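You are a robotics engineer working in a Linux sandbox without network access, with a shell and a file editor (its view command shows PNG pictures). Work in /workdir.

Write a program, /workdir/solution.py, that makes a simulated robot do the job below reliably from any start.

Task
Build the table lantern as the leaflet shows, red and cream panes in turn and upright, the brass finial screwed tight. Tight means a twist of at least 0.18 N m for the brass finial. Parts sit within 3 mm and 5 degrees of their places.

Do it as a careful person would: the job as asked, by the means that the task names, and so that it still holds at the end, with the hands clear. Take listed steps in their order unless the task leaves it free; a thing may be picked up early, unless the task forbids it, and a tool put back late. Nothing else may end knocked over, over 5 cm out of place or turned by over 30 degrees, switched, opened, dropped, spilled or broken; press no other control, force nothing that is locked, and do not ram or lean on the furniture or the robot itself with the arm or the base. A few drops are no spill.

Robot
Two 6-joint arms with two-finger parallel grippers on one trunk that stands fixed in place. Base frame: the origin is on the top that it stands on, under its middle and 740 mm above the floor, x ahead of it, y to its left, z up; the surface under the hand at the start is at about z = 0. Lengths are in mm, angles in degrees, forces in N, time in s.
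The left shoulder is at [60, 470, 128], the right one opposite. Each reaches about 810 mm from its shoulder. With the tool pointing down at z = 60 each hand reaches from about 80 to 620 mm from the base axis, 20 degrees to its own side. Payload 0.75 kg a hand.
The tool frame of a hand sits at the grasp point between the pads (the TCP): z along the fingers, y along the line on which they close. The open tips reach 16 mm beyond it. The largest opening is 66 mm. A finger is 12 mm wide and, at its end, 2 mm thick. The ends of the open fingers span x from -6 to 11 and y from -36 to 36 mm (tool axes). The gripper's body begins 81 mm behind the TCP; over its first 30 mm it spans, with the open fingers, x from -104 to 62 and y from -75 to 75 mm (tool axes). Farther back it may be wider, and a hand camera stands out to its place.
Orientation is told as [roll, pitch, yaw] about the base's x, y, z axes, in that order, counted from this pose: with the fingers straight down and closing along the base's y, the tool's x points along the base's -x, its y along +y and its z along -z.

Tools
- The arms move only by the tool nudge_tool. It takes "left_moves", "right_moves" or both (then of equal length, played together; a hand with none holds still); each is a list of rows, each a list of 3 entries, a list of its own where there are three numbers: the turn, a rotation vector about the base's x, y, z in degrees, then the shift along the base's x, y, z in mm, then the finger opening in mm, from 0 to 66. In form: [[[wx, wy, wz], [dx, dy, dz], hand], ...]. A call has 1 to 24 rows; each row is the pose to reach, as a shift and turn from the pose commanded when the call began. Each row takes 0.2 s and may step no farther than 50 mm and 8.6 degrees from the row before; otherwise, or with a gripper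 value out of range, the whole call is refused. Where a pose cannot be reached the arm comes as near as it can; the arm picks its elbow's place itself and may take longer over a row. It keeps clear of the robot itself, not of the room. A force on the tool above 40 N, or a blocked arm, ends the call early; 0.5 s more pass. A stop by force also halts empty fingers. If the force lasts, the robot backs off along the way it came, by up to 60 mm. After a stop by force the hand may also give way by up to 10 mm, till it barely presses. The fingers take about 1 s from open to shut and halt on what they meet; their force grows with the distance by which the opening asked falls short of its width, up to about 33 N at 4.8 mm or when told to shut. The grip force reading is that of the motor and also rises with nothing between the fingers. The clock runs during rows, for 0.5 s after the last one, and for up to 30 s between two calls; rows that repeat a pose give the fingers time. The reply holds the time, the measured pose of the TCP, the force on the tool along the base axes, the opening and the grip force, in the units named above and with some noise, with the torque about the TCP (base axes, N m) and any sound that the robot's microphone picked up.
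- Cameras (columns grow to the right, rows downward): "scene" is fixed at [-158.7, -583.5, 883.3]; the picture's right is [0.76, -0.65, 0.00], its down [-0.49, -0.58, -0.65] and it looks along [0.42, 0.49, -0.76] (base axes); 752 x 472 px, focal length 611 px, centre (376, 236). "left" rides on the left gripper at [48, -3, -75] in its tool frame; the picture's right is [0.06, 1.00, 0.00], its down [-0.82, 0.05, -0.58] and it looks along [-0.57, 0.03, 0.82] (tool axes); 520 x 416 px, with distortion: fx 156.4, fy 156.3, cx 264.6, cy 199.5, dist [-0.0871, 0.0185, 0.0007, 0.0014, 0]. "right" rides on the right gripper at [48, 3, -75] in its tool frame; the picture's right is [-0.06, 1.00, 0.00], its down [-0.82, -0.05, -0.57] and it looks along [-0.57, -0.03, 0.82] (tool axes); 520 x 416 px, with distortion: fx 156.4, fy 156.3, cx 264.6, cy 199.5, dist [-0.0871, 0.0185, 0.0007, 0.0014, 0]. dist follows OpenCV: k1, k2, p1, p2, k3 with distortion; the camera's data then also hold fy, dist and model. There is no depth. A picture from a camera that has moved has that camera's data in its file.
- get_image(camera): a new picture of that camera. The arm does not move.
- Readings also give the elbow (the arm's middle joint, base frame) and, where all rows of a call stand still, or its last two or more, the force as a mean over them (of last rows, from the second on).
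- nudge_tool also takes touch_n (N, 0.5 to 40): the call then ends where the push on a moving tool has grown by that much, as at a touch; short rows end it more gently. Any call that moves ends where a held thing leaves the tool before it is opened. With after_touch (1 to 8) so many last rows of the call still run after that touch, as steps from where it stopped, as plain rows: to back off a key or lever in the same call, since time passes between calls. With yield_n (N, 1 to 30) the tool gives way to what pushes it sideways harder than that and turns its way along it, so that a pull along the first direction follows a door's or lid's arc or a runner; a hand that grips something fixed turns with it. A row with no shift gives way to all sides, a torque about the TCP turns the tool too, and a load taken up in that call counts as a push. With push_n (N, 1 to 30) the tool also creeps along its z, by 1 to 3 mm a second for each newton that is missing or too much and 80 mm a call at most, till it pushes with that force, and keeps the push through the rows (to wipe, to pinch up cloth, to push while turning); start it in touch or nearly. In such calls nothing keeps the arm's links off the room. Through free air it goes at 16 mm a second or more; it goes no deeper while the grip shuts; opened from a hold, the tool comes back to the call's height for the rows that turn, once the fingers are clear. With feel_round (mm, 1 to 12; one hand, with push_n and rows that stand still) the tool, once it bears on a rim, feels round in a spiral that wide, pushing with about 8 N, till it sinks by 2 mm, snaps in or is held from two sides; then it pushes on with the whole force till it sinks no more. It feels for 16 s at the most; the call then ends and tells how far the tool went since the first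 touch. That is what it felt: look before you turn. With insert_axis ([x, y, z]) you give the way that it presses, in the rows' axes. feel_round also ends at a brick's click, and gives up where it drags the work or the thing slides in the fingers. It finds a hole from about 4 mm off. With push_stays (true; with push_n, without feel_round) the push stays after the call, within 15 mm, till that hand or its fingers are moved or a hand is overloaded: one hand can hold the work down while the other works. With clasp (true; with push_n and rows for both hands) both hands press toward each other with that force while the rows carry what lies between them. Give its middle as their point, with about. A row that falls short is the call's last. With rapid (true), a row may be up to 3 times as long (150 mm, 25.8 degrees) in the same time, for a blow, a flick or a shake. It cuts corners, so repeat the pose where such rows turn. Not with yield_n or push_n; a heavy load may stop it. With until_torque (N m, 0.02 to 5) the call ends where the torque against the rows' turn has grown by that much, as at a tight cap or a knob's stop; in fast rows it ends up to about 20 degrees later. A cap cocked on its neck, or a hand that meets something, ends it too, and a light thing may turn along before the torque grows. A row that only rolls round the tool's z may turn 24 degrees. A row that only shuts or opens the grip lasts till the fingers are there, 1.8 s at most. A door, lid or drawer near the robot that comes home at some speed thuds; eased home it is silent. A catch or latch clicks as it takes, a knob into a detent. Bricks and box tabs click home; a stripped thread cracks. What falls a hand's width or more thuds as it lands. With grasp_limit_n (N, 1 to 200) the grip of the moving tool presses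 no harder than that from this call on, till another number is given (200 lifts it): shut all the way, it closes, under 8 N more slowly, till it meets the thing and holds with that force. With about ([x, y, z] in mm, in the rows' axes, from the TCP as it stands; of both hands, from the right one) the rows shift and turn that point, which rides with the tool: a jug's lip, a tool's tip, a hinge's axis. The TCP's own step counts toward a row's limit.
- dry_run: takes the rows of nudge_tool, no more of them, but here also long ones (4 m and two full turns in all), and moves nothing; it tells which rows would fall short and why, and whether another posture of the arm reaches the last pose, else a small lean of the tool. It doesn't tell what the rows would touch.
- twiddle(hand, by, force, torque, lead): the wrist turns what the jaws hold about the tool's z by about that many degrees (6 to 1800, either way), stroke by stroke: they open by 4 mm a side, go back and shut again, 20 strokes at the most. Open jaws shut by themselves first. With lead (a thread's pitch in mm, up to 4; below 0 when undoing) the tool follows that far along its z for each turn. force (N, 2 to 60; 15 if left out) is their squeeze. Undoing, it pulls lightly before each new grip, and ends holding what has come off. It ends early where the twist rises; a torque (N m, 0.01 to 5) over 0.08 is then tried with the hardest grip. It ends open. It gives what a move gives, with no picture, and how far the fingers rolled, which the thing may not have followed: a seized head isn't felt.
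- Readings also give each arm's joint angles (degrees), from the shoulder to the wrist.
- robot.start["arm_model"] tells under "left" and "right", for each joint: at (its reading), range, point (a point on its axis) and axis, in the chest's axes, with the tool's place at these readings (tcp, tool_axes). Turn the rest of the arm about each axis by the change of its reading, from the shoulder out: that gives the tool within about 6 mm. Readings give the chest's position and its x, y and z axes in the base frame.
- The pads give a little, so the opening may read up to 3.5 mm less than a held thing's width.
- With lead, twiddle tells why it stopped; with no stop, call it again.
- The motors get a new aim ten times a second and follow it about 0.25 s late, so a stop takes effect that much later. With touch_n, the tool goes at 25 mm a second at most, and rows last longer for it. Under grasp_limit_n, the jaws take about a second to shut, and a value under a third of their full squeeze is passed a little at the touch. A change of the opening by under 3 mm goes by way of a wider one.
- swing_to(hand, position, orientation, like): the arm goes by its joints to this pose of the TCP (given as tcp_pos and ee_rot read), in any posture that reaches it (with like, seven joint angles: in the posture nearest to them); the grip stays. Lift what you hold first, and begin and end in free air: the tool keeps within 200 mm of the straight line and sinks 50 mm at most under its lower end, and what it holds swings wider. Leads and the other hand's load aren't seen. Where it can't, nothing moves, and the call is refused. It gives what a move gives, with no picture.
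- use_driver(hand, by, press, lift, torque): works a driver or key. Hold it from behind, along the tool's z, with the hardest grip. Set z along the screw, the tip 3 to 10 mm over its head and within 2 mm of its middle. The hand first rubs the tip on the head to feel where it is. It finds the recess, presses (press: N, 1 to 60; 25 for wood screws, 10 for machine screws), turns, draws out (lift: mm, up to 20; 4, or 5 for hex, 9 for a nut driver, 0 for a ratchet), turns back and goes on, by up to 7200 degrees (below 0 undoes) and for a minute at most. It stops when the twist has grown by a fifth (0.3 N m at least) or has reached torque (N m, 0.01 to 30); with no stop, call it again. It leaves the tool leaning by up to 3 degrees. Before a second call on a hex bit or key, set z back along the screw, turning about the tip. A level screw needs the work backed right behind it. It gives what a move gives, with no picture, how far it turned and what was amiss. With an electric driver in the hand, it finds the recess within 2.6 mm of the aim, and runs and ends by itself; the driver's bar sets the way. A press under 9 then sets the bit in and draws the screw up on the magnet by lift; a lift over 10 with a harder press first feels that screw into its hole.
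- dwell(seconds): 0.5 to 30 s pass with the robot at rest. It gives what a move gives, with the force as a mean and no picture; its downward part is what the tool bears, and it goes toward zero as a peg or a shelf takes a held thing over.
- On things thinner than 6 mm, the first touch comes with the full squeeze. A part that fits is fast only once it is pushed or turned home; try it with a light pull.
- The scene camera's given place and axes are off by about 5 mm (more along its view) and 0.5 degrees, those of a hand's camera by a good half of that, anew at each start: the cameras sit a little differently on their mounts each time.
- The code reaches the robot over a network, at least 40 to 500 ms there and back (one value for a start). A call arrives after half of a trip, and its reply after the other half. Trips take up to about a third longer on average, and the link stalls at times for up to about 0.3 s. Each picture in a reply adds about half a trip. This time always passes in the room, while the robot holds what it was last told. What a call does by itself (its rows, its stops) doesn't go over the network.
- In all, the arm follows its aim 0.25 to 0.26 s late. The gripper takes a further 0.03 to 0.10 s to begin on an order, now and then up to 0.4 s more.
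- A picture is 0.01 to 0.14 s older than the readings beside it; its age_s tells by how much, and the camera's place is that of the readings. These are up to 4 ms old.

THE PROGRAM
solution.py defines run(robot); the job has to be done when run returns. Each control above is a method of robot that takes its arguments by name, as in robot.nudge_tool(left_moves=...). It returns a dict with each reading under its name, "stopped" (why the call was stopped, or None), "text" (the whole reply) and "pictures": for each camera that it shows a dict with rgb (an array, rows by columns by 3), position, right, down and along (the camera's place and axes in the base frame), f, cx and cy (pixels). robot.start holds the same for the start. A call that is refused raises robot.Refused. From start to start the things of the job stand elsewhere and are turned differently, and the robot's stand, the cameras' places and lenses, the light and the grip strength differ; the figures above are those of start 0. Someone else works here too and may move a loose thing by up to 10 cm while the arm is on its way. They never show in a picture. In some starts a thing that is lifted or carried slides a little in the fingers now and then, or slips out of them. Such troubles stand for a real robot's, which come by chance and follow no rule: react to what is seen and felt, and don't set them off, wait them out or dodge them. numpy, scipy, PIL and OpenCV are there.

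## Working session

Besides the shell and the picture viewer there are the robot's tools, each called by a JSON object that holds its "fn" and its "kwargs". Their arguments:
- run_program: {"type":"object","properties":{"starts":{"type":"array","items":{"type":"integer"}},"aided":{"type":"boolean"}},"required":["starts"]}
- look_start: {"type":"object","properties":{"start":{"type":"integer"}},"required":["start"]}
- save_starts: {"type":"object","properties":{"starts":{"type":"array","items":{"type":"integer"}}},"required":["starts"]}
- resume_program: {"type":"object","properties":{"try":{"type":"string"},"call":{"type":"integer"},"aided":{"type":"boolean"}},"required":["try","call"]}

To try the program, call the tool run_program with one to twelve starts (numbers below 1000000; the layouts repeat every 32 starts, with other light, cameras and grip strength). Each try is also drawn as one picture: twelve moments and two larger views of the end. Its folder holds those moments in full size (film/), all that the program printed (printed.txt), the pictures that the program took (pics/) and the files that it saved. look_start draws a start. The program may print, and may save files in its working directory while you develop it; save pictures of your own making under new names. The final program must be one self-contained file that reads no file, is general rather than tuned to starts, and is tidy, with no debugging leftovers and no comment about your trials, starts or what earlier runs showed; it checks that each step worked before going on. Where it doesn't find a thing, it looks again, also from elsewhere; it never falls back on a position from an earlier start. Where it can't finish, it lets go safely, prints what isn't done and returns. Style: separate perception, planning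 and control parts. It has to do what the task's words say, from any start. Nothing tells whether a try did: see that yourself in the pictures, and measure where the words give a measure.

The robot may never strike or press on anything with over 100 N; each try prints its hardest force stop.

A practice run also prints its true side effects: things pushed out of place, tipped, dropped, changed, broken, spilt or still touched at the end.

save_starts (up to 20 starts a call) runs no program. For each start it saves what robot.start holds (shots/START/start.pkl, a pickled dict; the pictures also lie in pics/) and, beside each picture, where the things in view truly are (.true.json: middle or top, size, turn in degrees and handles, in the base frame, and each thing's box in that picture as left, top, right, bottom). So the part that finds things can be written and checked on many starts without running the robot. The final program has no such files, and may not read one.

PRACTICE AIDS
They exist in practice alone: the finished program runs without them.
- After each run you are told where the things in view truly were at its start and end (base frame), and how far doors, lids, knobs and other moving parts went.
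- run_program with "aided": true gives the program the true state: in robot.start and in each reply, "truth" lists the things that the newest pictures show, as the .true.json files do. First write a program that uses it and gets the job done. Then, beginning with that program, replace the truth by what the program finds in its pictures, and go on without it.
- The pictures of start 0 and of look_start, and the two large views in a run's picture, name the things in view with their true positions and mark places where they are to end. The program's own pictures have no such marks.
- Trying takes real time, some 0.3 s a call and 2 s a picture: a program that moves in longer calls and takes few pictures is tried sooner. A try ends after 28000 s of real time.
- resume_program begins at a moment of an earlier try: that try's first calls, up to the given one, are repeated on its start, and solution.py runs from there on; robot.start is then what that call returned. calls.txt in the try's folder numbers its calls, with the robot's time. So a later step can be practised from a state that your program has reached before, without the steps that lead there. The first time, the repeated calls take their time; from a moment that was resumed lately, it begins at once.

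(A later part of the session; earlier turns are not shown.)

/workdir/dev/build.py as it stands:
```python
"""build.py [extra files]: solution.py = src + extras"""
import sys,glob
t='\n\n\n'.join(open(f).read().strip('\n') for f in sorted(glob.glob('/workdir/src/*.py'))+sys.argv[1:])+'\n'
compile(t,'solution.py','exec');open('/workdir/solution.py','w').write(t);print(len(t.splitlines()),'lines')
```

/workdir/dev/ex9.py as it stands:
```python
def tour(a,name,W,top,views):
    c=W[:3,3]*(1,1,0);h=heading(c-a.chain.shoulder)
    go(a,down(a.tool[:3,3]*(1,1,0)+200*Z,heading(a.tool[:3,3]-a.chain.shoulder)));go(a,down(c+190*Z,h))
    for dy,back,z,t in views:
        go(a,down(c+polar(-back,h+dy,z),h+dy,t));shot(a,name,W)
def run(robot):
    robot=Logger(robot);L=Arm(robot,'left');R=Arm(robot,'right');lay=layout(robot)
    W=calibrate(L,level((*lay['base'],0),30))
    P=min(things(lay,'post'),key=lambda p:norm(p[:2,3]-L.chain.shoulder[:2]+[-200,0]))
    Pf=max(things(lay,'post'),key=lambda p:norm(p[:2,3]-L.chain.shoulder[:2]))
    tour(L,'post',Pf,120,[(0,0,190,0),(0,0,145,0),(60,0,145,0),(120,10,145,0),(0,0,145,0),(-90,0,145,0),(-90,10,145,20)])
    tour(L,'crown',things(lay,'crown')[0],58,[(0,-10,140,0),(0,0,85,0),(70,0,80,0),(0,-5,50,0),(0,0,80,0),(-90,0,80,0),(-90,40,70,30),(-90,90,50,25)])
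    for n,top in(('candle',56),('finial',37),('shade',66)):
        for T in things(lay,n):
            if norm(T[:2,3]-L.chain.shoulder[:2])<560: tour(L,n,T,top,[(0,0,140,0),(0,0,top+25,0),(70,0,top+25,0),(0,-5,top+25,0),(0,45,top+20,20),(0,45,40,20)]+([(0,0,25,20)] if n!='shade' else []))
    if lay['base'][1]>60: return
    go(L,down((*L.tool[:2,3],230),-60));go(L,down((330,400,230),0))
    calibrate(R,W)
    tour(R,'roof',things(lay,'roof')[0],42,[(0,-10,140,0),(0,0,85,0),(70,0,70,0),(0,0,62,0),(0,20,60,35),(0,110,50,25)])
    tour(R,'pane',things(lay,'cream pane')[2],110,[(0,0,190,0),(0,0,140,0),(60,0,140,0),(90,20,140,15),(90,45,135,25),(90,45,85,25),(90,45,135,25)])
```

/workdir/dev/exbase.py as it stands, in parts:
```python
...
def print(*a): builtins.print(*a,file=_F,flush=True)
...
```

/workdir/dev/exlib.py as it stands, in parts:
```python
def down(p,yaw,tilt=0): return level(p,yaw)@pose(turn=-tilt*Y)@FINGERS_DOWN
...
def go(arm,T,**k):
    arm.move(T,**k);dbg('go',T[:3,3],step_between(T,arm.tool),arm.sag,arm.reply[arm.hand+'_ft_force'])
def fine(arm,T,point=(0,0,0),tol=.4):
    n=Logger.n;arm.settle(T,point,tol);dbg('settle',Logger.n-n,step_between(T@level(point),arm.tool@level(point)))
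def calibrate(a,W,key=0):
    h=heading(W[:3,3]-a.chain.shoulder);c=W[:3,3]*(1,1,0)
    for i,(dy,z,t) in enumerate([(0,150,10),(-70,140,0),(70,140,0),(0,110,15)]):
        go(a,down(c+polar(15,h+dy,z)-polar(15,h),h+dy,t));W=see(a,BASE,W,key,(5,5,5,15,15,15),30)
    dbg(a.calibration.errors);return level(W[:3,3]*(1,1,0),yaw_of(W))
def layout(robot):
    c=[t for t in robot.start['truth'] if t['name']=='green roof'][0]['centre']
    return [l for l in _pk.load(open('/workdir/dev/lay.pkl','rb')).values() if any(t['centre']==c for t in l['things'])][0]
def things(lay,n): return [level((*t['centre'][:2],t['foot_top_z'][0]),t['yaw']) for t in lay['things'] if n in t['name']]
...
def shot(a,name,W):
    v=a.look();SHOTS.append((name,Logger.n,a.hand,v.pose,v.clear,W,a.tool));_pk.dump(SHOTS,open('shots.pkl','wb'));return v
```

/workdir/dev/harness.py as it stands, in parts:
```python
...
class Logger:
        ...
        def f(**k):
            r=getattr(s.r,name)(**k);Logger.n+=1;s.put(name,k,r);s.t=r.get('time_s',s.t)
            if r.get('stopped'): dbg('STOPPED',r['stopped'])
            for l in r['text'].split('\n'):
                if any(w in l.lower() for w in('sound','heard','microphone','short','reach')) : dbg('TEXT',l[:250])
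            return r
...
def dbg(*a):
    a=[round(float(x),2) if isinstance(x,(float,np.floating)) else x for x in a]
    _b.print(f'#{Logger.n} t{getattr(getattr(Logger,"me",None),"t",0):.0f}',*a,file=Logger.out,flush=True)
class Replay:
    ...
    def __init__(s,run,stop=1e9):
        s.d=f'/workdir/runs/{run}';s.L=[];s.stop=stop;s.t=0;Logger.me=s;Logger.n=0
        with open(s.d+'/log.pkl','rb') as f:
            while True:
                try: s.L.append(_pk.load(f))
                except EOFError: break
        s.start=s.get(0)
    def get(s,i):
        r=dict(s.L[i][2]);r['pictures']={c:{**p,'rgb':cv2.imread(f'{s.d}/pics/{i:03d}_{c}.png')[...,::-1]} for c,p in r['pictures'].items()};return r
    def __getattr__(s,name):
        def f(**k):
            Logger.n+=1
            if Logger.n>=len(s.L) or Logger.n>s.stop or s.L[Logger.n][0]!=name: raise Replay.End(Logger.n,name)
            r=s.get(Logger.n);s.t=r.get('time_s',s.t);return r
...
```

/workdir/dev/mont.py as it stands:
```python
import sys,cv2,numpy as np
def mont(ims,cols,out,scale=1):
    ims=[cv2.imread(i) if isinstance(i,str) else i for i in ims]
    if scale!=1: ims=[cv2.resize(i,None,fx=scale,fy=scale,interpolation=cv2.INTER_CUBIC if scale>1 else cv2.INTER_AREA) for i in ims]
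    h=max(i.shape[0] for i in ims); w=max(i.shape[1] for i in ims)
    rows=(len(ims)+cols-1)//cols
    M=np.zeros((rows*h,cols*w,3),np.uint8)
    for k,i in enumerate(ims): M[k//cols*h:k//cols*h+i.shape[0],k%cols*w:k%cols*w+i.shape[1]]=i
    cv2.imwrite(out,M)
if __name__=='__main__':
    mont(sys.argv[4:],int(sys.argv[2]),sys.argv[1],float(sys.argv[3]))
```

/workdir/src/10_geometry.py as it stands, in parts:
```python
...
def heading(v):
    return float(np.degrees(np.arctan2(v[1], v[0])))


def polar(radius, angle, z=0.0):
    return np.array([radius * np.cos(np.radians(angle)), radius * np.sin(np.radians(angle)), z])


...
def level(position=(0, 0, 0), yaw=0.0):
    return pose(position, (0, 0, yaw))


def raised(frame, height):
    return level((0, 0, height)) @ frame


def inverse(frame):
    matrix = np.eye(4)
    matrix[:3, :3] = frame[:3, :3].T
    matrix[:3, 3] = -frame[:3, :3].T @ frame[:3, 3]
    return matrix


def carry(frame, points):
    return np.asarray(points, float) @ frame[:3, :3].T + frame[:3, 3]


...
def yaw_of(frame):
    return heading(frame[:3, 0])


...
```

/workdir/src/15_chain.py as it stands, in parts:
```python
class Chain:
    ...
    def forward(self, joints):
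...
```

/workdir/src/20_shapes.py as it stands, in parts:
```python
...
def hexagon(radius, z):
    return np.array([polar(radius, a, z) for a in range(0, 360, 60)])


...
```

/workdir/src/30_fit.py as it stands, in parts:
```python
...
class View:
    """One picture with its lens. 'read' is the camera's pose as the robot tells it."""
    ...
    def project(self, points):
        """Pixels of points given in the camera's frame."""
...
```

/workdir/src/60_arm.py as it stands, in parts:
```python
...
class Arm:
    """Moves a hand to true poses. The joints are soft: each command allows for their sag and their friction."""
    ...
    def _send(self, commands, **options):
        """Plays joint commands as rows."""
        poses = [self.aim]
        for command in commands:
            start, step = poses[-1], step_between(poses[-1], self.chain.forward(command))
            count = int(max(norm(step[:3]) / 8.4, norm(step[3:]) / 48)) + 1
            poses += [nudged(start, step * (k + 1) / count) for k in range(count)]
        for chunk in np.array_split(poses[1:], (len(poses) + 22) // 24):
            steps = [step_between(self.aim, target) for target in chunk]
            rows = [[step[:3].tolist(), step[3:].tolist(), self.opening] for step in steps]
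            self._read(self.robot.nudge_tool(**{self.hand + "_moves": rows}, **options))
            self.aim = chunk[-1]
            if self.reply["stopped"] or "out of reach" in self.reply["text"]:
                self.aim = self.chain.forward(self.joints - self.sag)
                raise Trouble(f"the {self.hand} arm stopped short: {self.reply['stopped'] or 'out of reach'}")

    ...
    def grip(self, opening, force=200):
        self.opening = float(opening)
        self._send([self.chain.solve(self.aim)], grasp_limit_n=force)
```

{"fn": "run_program", "kwargs": {"starts": [30,0], "aided": true}}

```text
start 30: the program ran to its end; ended at 161 s after 88 calls; force stops 0; side effects: none; picture: runs/009_start30/film.png
truly, at the start (base frame, mm): battery candle middle [163.0, 158.0, 28.0], turned -163.0 degrees; amber shade middle [481.0, 132.0, 33.0], turned 67.0 degrees; lantern post middle [209.0, 408.0, 63.0], turned 67.0 degrees; red pane middle [154.0, -145.0, 58.0], turned -88.0 degrees; lantern post middle [191.0, 367.0, 63.0], turned 67.0 degrees; cream pane middle [156.0, -215.0, 58.0], turned -88.0 degrees; red pane middle [206.0, -143.0, 58.0], turned -88.0 degrees; lantern post middle [255.0, 388.0, 63.0], turned 67.0 degrees; cream pane middle [208.0, -213.0, 58.0], turned -88.0 degrees; lantern post middle [237.0, 347.0, 63.0], turned 67.0 degrees; red pane middle [258.0, -141.0, 58.0], turned -88.0 degrees; lantern post middle [219.0, 305.0, 63.0], turned 67.0 degrees; cream pane middle [260.0, -211.0, 58.0], turned -88.0 degrees; crown frame middle [462.0, 343.0, 29.0], turned 62.0 degrees; green roof middle [421.0, -172.0, 21.0], turned 56.0 degrees; brass finial middle [448.0, 531.0, 19.0], turned -98.0 degrees
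truly, at the end (base frame, mm): battery candle middle [163.0, 158.0, 28.0], turned -163.0 degrees; amber shade middle [481.0, 132.0, 33.0], turned 67.0 degrees; lantern post middle [209.0, 408.0, 63.0], turned 67.0 degrees; red pane middle [154.0, -145.0, 58.0], turned -88.0 degrees; lantern post middle [191.0, 367.0, 63.0], turned 67.0 degrees; cream pane middle [156.0, -215.0, 58.0], turned -88.0 degrees; red pane middle [206.0, -143.0, 58.0], turned -88.0 degrees; lantern post middle [255.0, 388.0, 63.0], turned 67.0 degrees; cream pane middle [208.0, -213.0, 58.0], turned -88.0 degrees; lantern post middle [237.0, 347.0, 63.0], turned 67.0 degrees; red pane middle [258.0, -141.0, 58.0], turned -88.0 degrees; lantern post middle [219.0, 305.0, 63.0], turned 67.0 degrees; cream pane middle [260.0, -211.0, 58.0], turned -88.0 degrees; crown frame middle [462.0, 343.0, 29.0], turned 62.0 degrees; green roof middle [421.0, -172.0, 21.0], turned 56.0 degrees; brass finial middle [448.0, 531.0, 19.0], turned -98.0 degrees

start 0: the program crashed; ended at 119 s after 55 calls; force stops 1, the hardest at 40 N; side effects: none; picture: runs/009_start0/film.png
truly, at the start (base frame, mm): battery candle middle [169.0, 194.0, 28.0], turned 91.0 degrees; amber shade middle [385.0, -36.0, 33.0], turned 94.0 degrees; lantern post middle [78.0, 360.0, 63.0], turned 94.0 degrees; red pane middle [49.0, -209.0, 58.0], turned -62.0 degrees; lantern post middle [81.0, 315.0, 63.0], turned 94.0 degrees; cream pane middle [81.0, -270.0, 58.0], turned -62.0 degrees; lantern post middle [84.0, 270.0, 63.0], turned 94.0 degrees; red pane middle [95.0, -184.0, 58.0], turned -62.0 degrees; lantern post middle [128.0, 363.0, 63.0], turned 94.0 degrees; cream pane middle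 [127.0, -246.0, 58.0], turned -62.0 degrees; lantern post middle [131.0, 318.0, 63.0], turned 94.0 degrees; red pane middle [141.0, -160.0, 58.0], turned -62.0 degrees; lantern post middle [134.0, 274.0, 63.0], turned 94.0 degrees; cream pane middle [173.0, -222.0, 58.0], turned -62.0 degrees; crown frame middle [342.0, 363.0, 29.0], turned -133.0 degrees; green roof middle [432.0, -192.0, 21.0], turned -92.0 degrees
truly, at the end (base frame, mm): battery candle middle [169.0, 194.0, 28.0], turned 91.0 degrees; amber shade middle [385.0, -36.0, 33.0], turned 94.0 degrees; lantern post middle [78.0, 360.0, 63.0], turned 94.0 degrees; red pane middle [49.0, -209.0, 58.0], turned -62.0 degrees; lantern post middle [81.0, 315.0, 63.0], turned 94.0 degrees; cream pane middle [81.0, -270.0, 58.0], turned -62.0 degrees; lantern post middle [84.0, 270.0, 63.0], turned 94.0 degrees; red pane middle [95.0, -184.0, 58.0], turned -62.0 degrees; lantern post middle [128.0, 363.0, 63.0], turned 94.0 degrees; cream pane middle [127.0, -246.0, 58.0], turned -62.0 degrees; lantern post middle [131.0, 318.0, 63.0], turned 94.0 degrees; red pane middle [141.0, -160.0, 58.0], turned -62.0 degrees; lantern post middle [135.0, 269.0, 63.0], turned 94.0 degrees; cream pane middle [173.0, -222.0, 58.0], turned -62.0 degrees; crown frame middle [342.0, 363.0, 29.0], turned -133.0 degrees; green roof middle [432.0, -192.0, 21.0], turned -92.0 degrees
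Traceback (most recent call last):
  File "solution.py", line 727, in run
    if norm(T[:2,3]-L.chain.shoulder[:2])<560: tour(L,n,T,top,[(0,0,140,0),(0,0,top+25,0),(70,0,top+25,0),(0,-5,top+25,0),(0,45,top+20,20),(0,45,40,20)]+([(0,0,25,20)] if n!='shade' else []))
                                               ~~~~^^^^^^^^^^^^^^^^^^^^^^^^^^^^^^^^^^^^^^^^^^^^^^^^^^^^^^^^^^^^^^^^^^^^^^^^^^^^^^^^^^^^^^^^^^^^^^^^^^^^^^^^^^^^^^^^^^^^^^^^^^^^^^^^^^^^^^^^^^^^
  File "solution.py", line 717, in tour
    go(a,down(c+polar(-back,h+dy,z),h+dy,t));shot(a,name,W)
    ~~^^^^^^^^^^^^^^^^^^^^^^^^^^^^^^^^^^^^^^
  File "solution.py", line 696, in go
    arm.move(T,**k);dbg('go',T[:3,3],step_between(T,arm.tool),arm.sag,arm.reply[arm.hand+'_ft_force'])
    ~~~~~~~~^^^^^^^
  File "solution.py", line 620, in move
    self._send([*commands, commands[-1], commands[-1], route[-1] - self.sag])
    ~~~~~~~~~~^^^^^^^^^^^^^^^^^^^^^^^^^^^^^^^^^^^^^^^^^^^^^^^^^^^^^^^^^^^^^^^
  File "solution.py", line 595, in _send
    raise Trouble(f"the {self.hand} arm stopped short: {self.reply['stopped'] or 'out of reach'}")
<run_path>.Trouble: the left arm stopped short: stopped in row 6 (left hand): the force on the tool passed its limit at 40 N (the readings are from after the stop); the commanded pose is now the measured one
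```

```bash
cd /workdir; cat >> dev/lib.py <<'E'
exec(open('/workdir/dev/harness.py').read())
def shots(run,name=None):
    R=Replay(run);out=[]
    for n,i,h,P,clear,W,tool in pickle.load(open(R.d+'/shots.pkl','rb')):
        if name in(None,n):
            v=View(R.get(i)['pictures'][h]);v.pose=P;v.clear=clear;v.tool=tool;v.name=n;v.n=i;out.append((v,W))
    return out
def crop(v,W,r,top,size=320,gamma=.7):
    P=v.project(carry(inverse(v.pose)@W,np.vstack([hexagon(r,top[0]),hexagon(r,top[1])])));c=(P.min(0)+P.max(0))/2;s=(P.max(0)-P.min(0)).max()+16
    k=size/s;return cv2.warpAffine((255*(v.rgb/255)**gamma).astype('u1')[...,::-1],np.array([[-k,0,size/2+k*c[0]],[0,-k,size/2+k*c[1]]]),(size,size),flags=cv2.INTER_CUBIC)
E
cat > dev/t3.py <<'E'
from lib import *
D=dict(post=(12,(40,120)),crown=(22,(0,58)),candle=(20,(0,56)),finial=(14,(0,37)),shade=(28,(0,66)))
S=shots('009_start30')
mont([crop(v,W,*D[v.name],270) for v,W in S],7,'v/a.png')
E
python dev/t3.py
```

```text
[ WARN:0@0.868] global loadsave.cpp:275 findDecoder imread_('/workdir/runs/009_start30/pics/012_left.png'): can't open/read file: check file path/integrity
Traceback (most recent call last):
  File "/workdir/dev/t3.py", line 3, in <module>
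    S=shots('009_start30')
  File "/workdir/dev/lib.py", line 51, in shots
    v=View(R.get(i)['pictures'][h]);v.pose=P;v.clear=clear;v.tool=tool;v.name=n;v.n=i;out.append((v,W))
           ~~~~~^^^
  File "<string>", line 32, in get
TypeError: 'NoneType' object is not subscriptable
```

View /workdir/v/a.png

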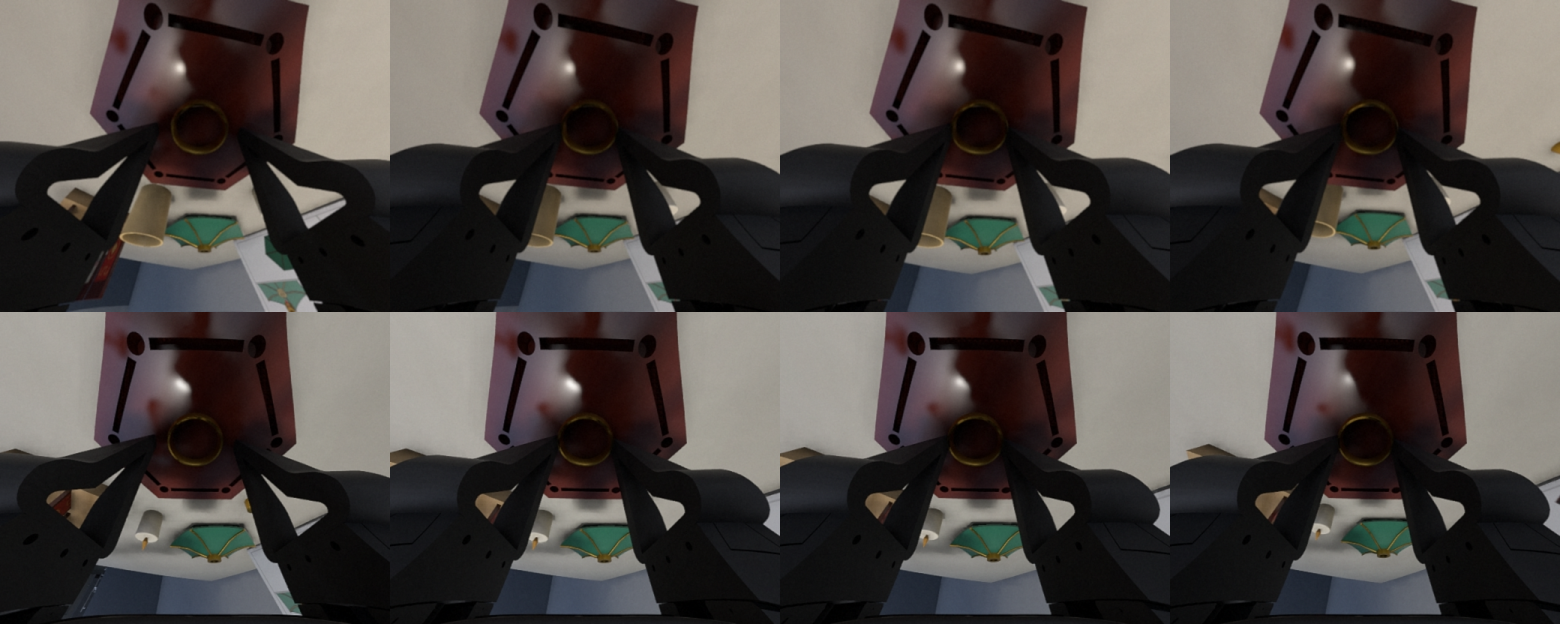

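```bash
cd /workdir; ls runs/009_start30/pics/*.png | head -12 | tr '\n' ' '; grep -n image runs/009_start30/calls.txt | head -8; ls runs/009_start30/pics/*.png | wc -l;  grep -c image runs/009_start30/calls.txt
python - <<'E'
p='dev/harness.py';s=open(p).read()
s=s.replace("        s.start=s.get(0)\n","""        fs=sorted({int(f.split('_')[0]) for f in _os.listdir(s.d+'/pics') if f.endswith('.png')});s.no=dict(zip([i for i,l in enumerate(s.L) if l[2]['pictures']],fs))
        s.start=s.get(0)
""").replace("pics/{i:03d}_","pics/{s.no[i]:03d}_")
open(p,'w').write(s)
E
python dev/t3.py
```

```text
runs/009_start30/pics/000_left.png runs/009_start30/pics/000_right.png runs/009_start30/pics/000_scene.png runs/009_start30/pics/002_left.png runs/009_start30/pics/005_left.png runs/009_start30/pics/008_left.png runs/009_start30/pics/010_left.png runs/009_start30/pics/015_left.png runs/009_start30/pics/018_left.png runs/009_start30/pics/020_left.png runs/009_start30/pics/023_left.png runs/009_start30/pics/026_left.png 2:2 4.2 s get_image
4:4 8.1 s get_image
6:6 13.8 s get_image
8:8 17.8 s get_image
12:12 25.6 s get_image
14:14 28.0 s get_image
16:16 31.4 s get_image
18:18 35.1 s get_image
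42
39
```

View /workdir/v/a.png

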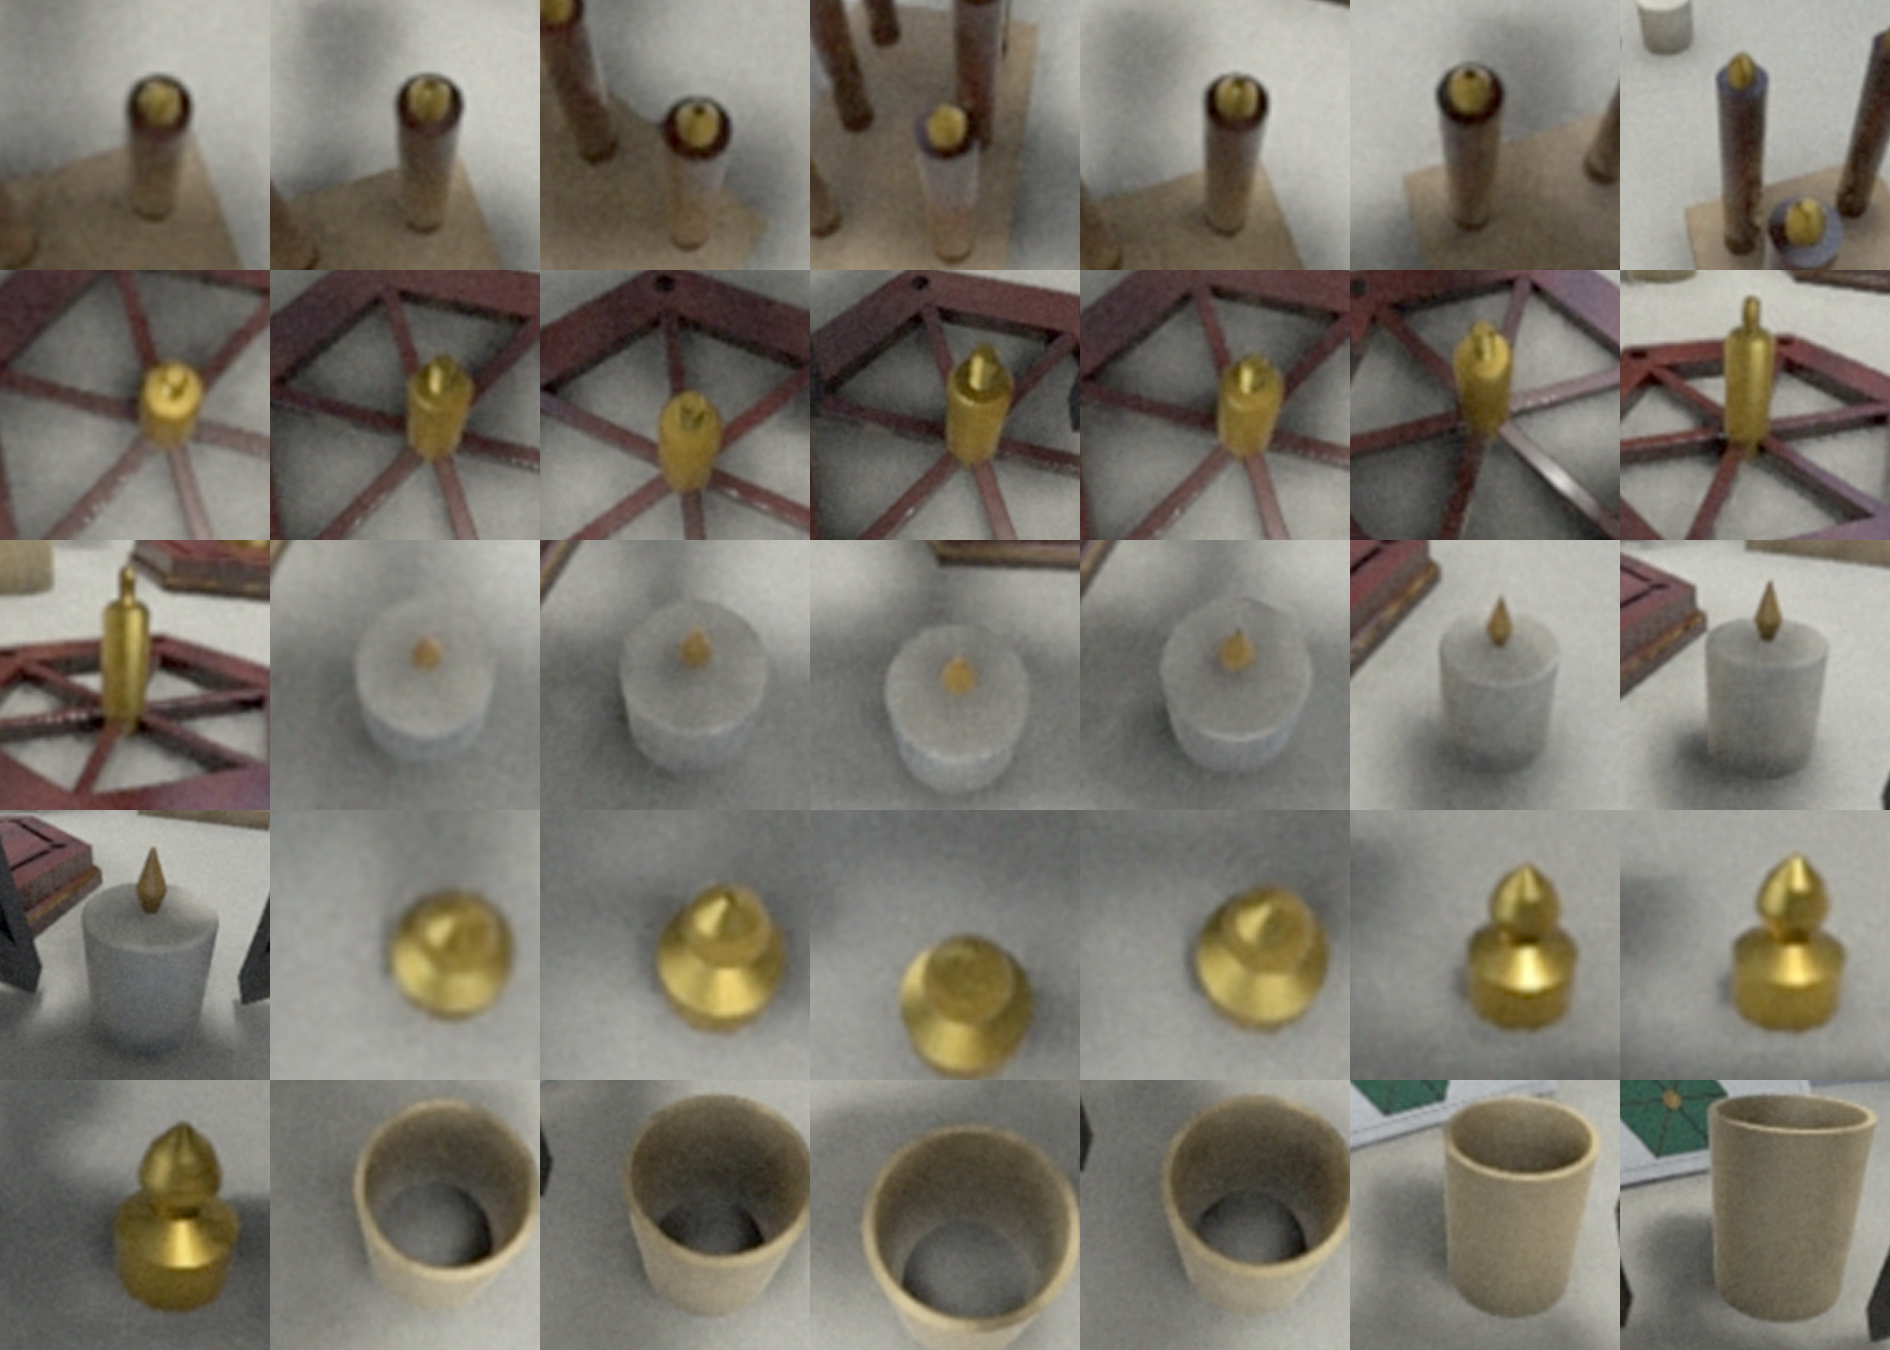

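```bash
cd /workdir; python - <<'E'
p='src/60_arm.py';s=open(p).read()
s=s.replace('''                self.aim = self.chain.forward(self.joints - self.sag)
                raise''','''                self.aim = self.reading
                raise''')
open(p,'w').write(s)
s=open('dev/ex9.py').read().split('def run')[0]
s+='''def run(robot):
    robot=Logger(robot);L=Arm(robot,'left');R=Arm(robot,'right');lay=layout(robot)
    W=calibrate(L,level((*lay['base'],0),30))
    go(L,down((*L.tool[:2,3],230),-60))
    P=max(things(lay,'post'),key=lambda p:p[0,3]);c=P[:3,3]*(1,1,0);h=heading(c-L.chain.shoulder)
    G=lambda z:down(c+z*Z,h)@level((-3,0,0))
    L.opening=36;go(L,G(200));go(L,G(145));fine(L,G(145));shot(L,'post',P);go(L,G(105),pace=10);fine(L,G(105));L.grip(0);dbg(L.width);shot(L,'heldpost',P);go(L,G(240),pace=15);shot(L,'heldpost',raised(P,135))
    calibrate(R,W)
    tour(R,'roof',things(lay,'roof')[0],42,[(0,-10,140,0),(0,0,85,0),(70,0,70,0),(0,0,62,0),(0,20,60,35),(0,110,50,25)])
    Q=max(things(lay,'cream pane'),key=lambda p:p[0,3]);c=Q[:3,3]*(1,1,0);h=yaw_of(Q)+180
    go(R,down(R.tool[:3,3]+150*Z,30))
    for dy,back,z,t in [(0,0,190,0),(0,0,140,0),(50,0,140,0),(90,20,140,15),(90,45,135,25),(90,45,85,25),(90,45,145,25)]:
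        go(R,down(c+polar(-back,h+dy,z),h+dy,t));shot(R,'pane',Q)
    G=lambda z:down(c+z*Z,h)@level((-3,0,0))
    R.opening=36;go(R,G(140));go(R,G(105),pace=10);fine(R,G(105));shot(R,'heldpane',Q);R.grip(0);dbg(R.width);shot(R,'heldpane',Q);go(R,G(240),pace=15);shot(R,'heldpane',raised(Q,135))
    A=down((330,-20,240),90,40);go(R,A)
    go(L,down((330,180,250),-90,20));shot(L,'show',A)
    go(L,down((270,110,260),-45,10));shot(L,'show',A);shot(R,'show',A)
    go(L,down((280,70,230),-20,10));shot(L,'show',A);shot(R,'show',A)
    go(L,down((260,110,290),-90,35));shot(L,'show',A);shot(R,'show',A)
    go(L,down((280,70,290),-90,45));shot(L,'show',A);shot(R,'show',A)
'''
open('dev/ex10.py','w').write(s)
E
python dev/build.py dev/harness.py dev/exlib.py dev/ex10.py
```

```text
739 lines
```

{"fn": "run_program", "kwargs": {"starts": [5], "aided": true}}

```text
start 5: the program crashed; ended at 7 s after 3 calls; force stops 0; side effects: none; picture: runs/010_start5/film.png
truly, at the start (base frame, mm): battery candle middle [69.0, 210.0, 28.0], turned -117.0 degrees; amber shade middle [66.0, -312.0, 33.0], turned -10.0 degrees; lantern post middle [240.0, 318.0, 63.0], turned 92.0 degrees; red pane middle [138.0, -167.0, 58.0], turned -93.0 degrees; lantern post middle [242.0, 273.0, 63.0], turned 92.0 degrees; cream pane middle [134.0, -237.0, 58.0], turned -93.0 degrees; lantern post middle [244.0, 228.0, 63.0], turned 92.0 degrees; red pane middle [190.0, -170.0, 58.0], turned -93.0 degrees; lantern post middle [290.0, 320.0, 63.0], turned 92.0 degrees; cream pane middle [186.0, -240.0, 58.0], turned -93.0 degrees; lantern post middle [292.0, 275.0, 63.0], turned 92.0 degrees; red pane middle [242.0, -172.0, 58.0], turned -93.0 degrees; lantern post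 middle [294.0, 230.0, 63.0], turned 92.0 degrees; cream pane middle [238.0, -242.0, 58.0], turned -93.0 degrees; crown frame middle [435.0, 225.0, 29.0], turned 162.0 degrees; green roof middle [435.0, -224.0, 21.0], turned -76.0 degrees
truly, at the end (base frame, mm): battery candle middle [69.0, 210.0, 28.0], turned -117.0 degrees; amber shade middle [66.0, -312.0, 33.0], turned -10.0 degrees; lantern post middle [240.0, 318.0, 63.0], turned 92.0 degrees; red pane middle [138.0, -167.0, 58.0], turned -93.0 degrees; lantern post middle [242.0, 273.0, 63.0], turned 92.0 degrees; cream pane middle [134.0, -237.0, 58.0], turned -93.0 degrees; lantern post middle [244.0, 228.0, 63.0], turned 92.0 degrees; red pane middle [190.0, -170.0, 58.0], turned -93.0 degrees; lantern post middle [290.0, 320.0, 63.0], turned 92.0 degrees; cream pane middle [186.0, -240.0, 58.0], turned -93.0 degrees; lantern post middle [292.0, 275.0, 63.0], turned 92.0 degrees; red pane middle [242.0, -172.0, 58.0], turned -93.0 degrees; lantern post middle [294.0, 230.0, 63.0], turned 92.0 degrees; cream pane middle [238.0, -242.0, 58.0], turned -93.0 degrees; crown frame middle [435.0, 225.0, 29.0], turned 162.0 degrees; green roof middle [435.0, -224.0, 21.0], turned -76.0 degrees
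Traceback (most recent call last):
  File "solution.py", line 721, in run
    W=calibrate(L,level((*lay['base'],0),30))
  File "solution.py", line 703, in calibrate
    go(a,down(c+polar(15,h+dy,z)-polar(15,h),h+dy,t));W=see(a,BASE,W,key,(5,5,5,15,15,15),30)
    ~~^^^^^^^^^^^^^^^^^^^^^^^^^^^^^^^^^^^^^^^^^^^^^^^
  File "solution.py", line 697, in go
    arm.move(T,**k);dbg('go',T[:3,3],step_between(T,arm.tool),arm.sag,arm.reply[arm.hand+'_ft_force'])
    ~~~~~~~~^^^^^^^
  File "solution.py", line 620, in move
    self._send([*commands, commands[-1], commands[-1], route[-1] - self.sag])
    ~~~~~~~~~~^^^^^^^^^^^^^^^^^^^^^^^^^^^^^^^^^^^^^^^^^^^^^^^^^^^^^^^^^^^^^^^
  File "solution.py", line 595, in _send
    raise Trouble(f"the {self.hand} arm stopped short: {self.reply['stopped'] or 'out of reach'}")
<run_path>.Trouble: the left arm stopped short: stopped in row 4 (left hand): the arm was blocked (hand on the other arm); the commanded pose is now the measured one
```

```bash
cd /workdir; python - <<'E'
p='dev/ex10.py';s=open(p).read()
s=s.replace("    W=calibrate(L","    go(R,down((300,-420,240),0))\n    W=calibrate(L").replace("def run(robot):\n    robot=Logger(robot);","def main(robot):\n    ").replace("    calibrate(R,W)","    go(L,down((300,420,240),0));calibrate(R,W)")
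open(p,'w').write(s)
open('dev/exlib.py','a').write('''def run(robot):
    robot=Logger(robot)
    try: main(robot)
    except Exception: dbg(_tb.format_exc());print('experiment ended early')
''')
E
python dev/build.py dev/harness.py dev/exlib.py dev/ex10.py
```

```text
744 lines
```

{"fn": "run_program", "kwargs": {"starts": [5], "aided": true}}

```text
start 5: the program ran to its end; ended at 186 s after 89 calls; force stops 0; side effects: ln post6 is still touched; ln pane6 is still touched; picture: runs/011_start5/film.png
truly, at the start (base frame, mm): battery candle middle [69.0, 210.0, 28.0], turned -117.0 degrees; amber shade middle [66.0, -312.0, 33.0], turned -10.0 degrees; lantern post middle [240.0, 318.0, 63.0], turned 92.0 degrees; red pane middle [138.0, -167.0, 58.0], turned -93.0 degrees; lantern post middle [242.0, 273.0, 63.0], turned 92.0 degrees; cream pane middle [134.0, -237.0, 58.0], turned -93.0 degrees; lantern post middle [244.0, 228.0, 63.0], turned 92.0 degrees; red pane middle [190.0, -170.0, 58.0], turned -93.0 degrees; lantern post middle [290.0, 320.0, 63.0], turned 92.0 degrees; cream pane middle [186.0, -240.0, 58.0], turned -93.0 degrees; lantern post middle [292.0, 275.0, 63.0], turned 92.0 degrees; red pane middle [242.0, -172.0, 58.0], turned -93.0 degrees; lantern post middle [294.0, 230.0, 63.0], turned 92.0 degrees; cream pane middle [238.0, -242.0, 58.0], turned -93.0 degrees; crown frame middle [435.0, 225.0, 29.0], turned 162.0 degrees; green roof middle [435.0, -224.0, 21.0], turned -76.0 degrees
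truly, at the end (base frame, mm): battery candle middle [69.0, 210.0, 28.0], turned -117.0 degrees; amber shade middle [66.0, -312.0, 33.0], turned -10.0 degrees; lantern post middle [239.0, 317.0, 63.0], turned 90.0 degrees; red pane middle [138.0, -167.0, 58.0], turned -93.0 degrees; lantern post middle [239.0, 272.0, 63.0], turned 90.0 degrees; cream pane middle [134.0, -237.0, 58.0], turned -93.0 degrees; lantern post middle [239.0, 227.0, 63.0], turned 90.0 degrees; red pane middle [190.0, -170.0, 58.0], turned -93.0 degrees; lantern post middle [289.0, 317.0, 63.0], turned 90.0 degrees; cream pane middle [186.0, -240.0, 58.0], turned -93.0 degrees; lantern post middle [289.0, 272.0, 63.0], turned 90.0 degrees; red pane middle [242.0, -172.0, 58.0], turned -93.0 degrees; lantern post middle [274.0, 38.0, 256.0], turned 42.0 degrees; cream pane middle [328.0, 10.0, 186.0], turned -90.0 degrees; crown frame middle [435.0, 225.0, 29.0], turned 162.0 degrees; green roof middle [435.0, -224.0, 21.0], turned -76.0 degrees
```

```bash
cd /workdir; grep -v " go " runs/011_start5/out.txt | cut -c1-150; cat > dev/t3.py <<'E'
from lib import *
S=shots('011_start5');print([(i,v.name) for i,(v,W) in enumerate(S)])
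g=lambda v:cv2.resize((255*(v.rgb/255)**.7).astype('u1')[300:40:-1,400:130:-1,::-1],None,fx=1.4,fy=1.4,interpolation=cv2.INTER_CUBIC)
mont([g(S[i][0]) for i in(0,1,2,7,8,13,14,16,17,18,20,21,22,23,27)],5,'v/a.png')
E
python dev/t3.py
```

```text
#3 t9 see 0.81 [311.32  20.03   0.04] [ 0.03  0.07 -1.61 23.81 -5.94  0.04]
#5 t13 see 0.78 [311.69  21.82  -0.18] [-0.23 -0.1   0.8   0.37  1.79 -0.22]
#7 t19 see 0.76 [312.47  22.38   0.12] [0.04 0.07 1.04 0.78 0.57 0.3 ]
#9 t24 see 0.81 [312.08  23.88   0.41] [ 0.21 -0.01  0.28 -0.39  1.49  0.29]
#9 t24 [ 0.02 -0.18  0.16 -1.72 -1.15  1.47 -0.1  -0.32 -0.01 -0.47  0.27  0.38]
#18 t49 settle 6 [-0.04 -0.02  0.04 -0.03  0.26  1.02]
#22 t58 settle 2 [-0.19 -0.18  0.11 -0.32 -0.15 -0.02]
#23 t59 13.3
#29 t72 see 0.83 [306.98  16.72  -0.01] [ 0.05  0.04 -0.27 -5.1  -7.16 -0.01]
#31 t76 see 0.84 [307.92  15.81  -0.04] [ 0.03  0.08 -1.43  0.94 -0.9  -0.03]
#33 t82 see 0.79 [307.94  16.14  -0.15] [-0.14 -0.08  0.77  0.02  0.33 -0.11]
#35 t86 see 0.82 [307.81  15.89   0.11] [-0.04 -0.02 -0.15 -0.13 -0.25  0.26]
#35 t86 [ 0.01  0.25 -0.4   2.19  1.43  0.09 -0.1  -0.23 -0.   -0.25  0.28  0.87]
#69 t155 settle 3 [-0.02  0.19  0.04 -0.    0.21 -0.09]
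#71 t156 3.7
[(0, 'post'), (1, 'heldpost'), (2, 'heldpost'), (3, 'roof'), (4, 'roof'), (5, 'roof'), (6, 'roof'), (7, 'roof'), (8, 'roof'), (9, 'pane'), (10, 'pane'), (11, 'pane'), (12, 'pane'), (13, 'pane'), (14, 'pane'), (15, 'pane'), (16, 'heldpane'), (17, 'heldpane'), (18, 'heldpane'), (19, 'show'), (20, 'show'), (21, 'show'), (22, 'show'), (23, 'show'), (24, 'show'), (25, 'show'), (26, 'show'), (27, 'show')]
```

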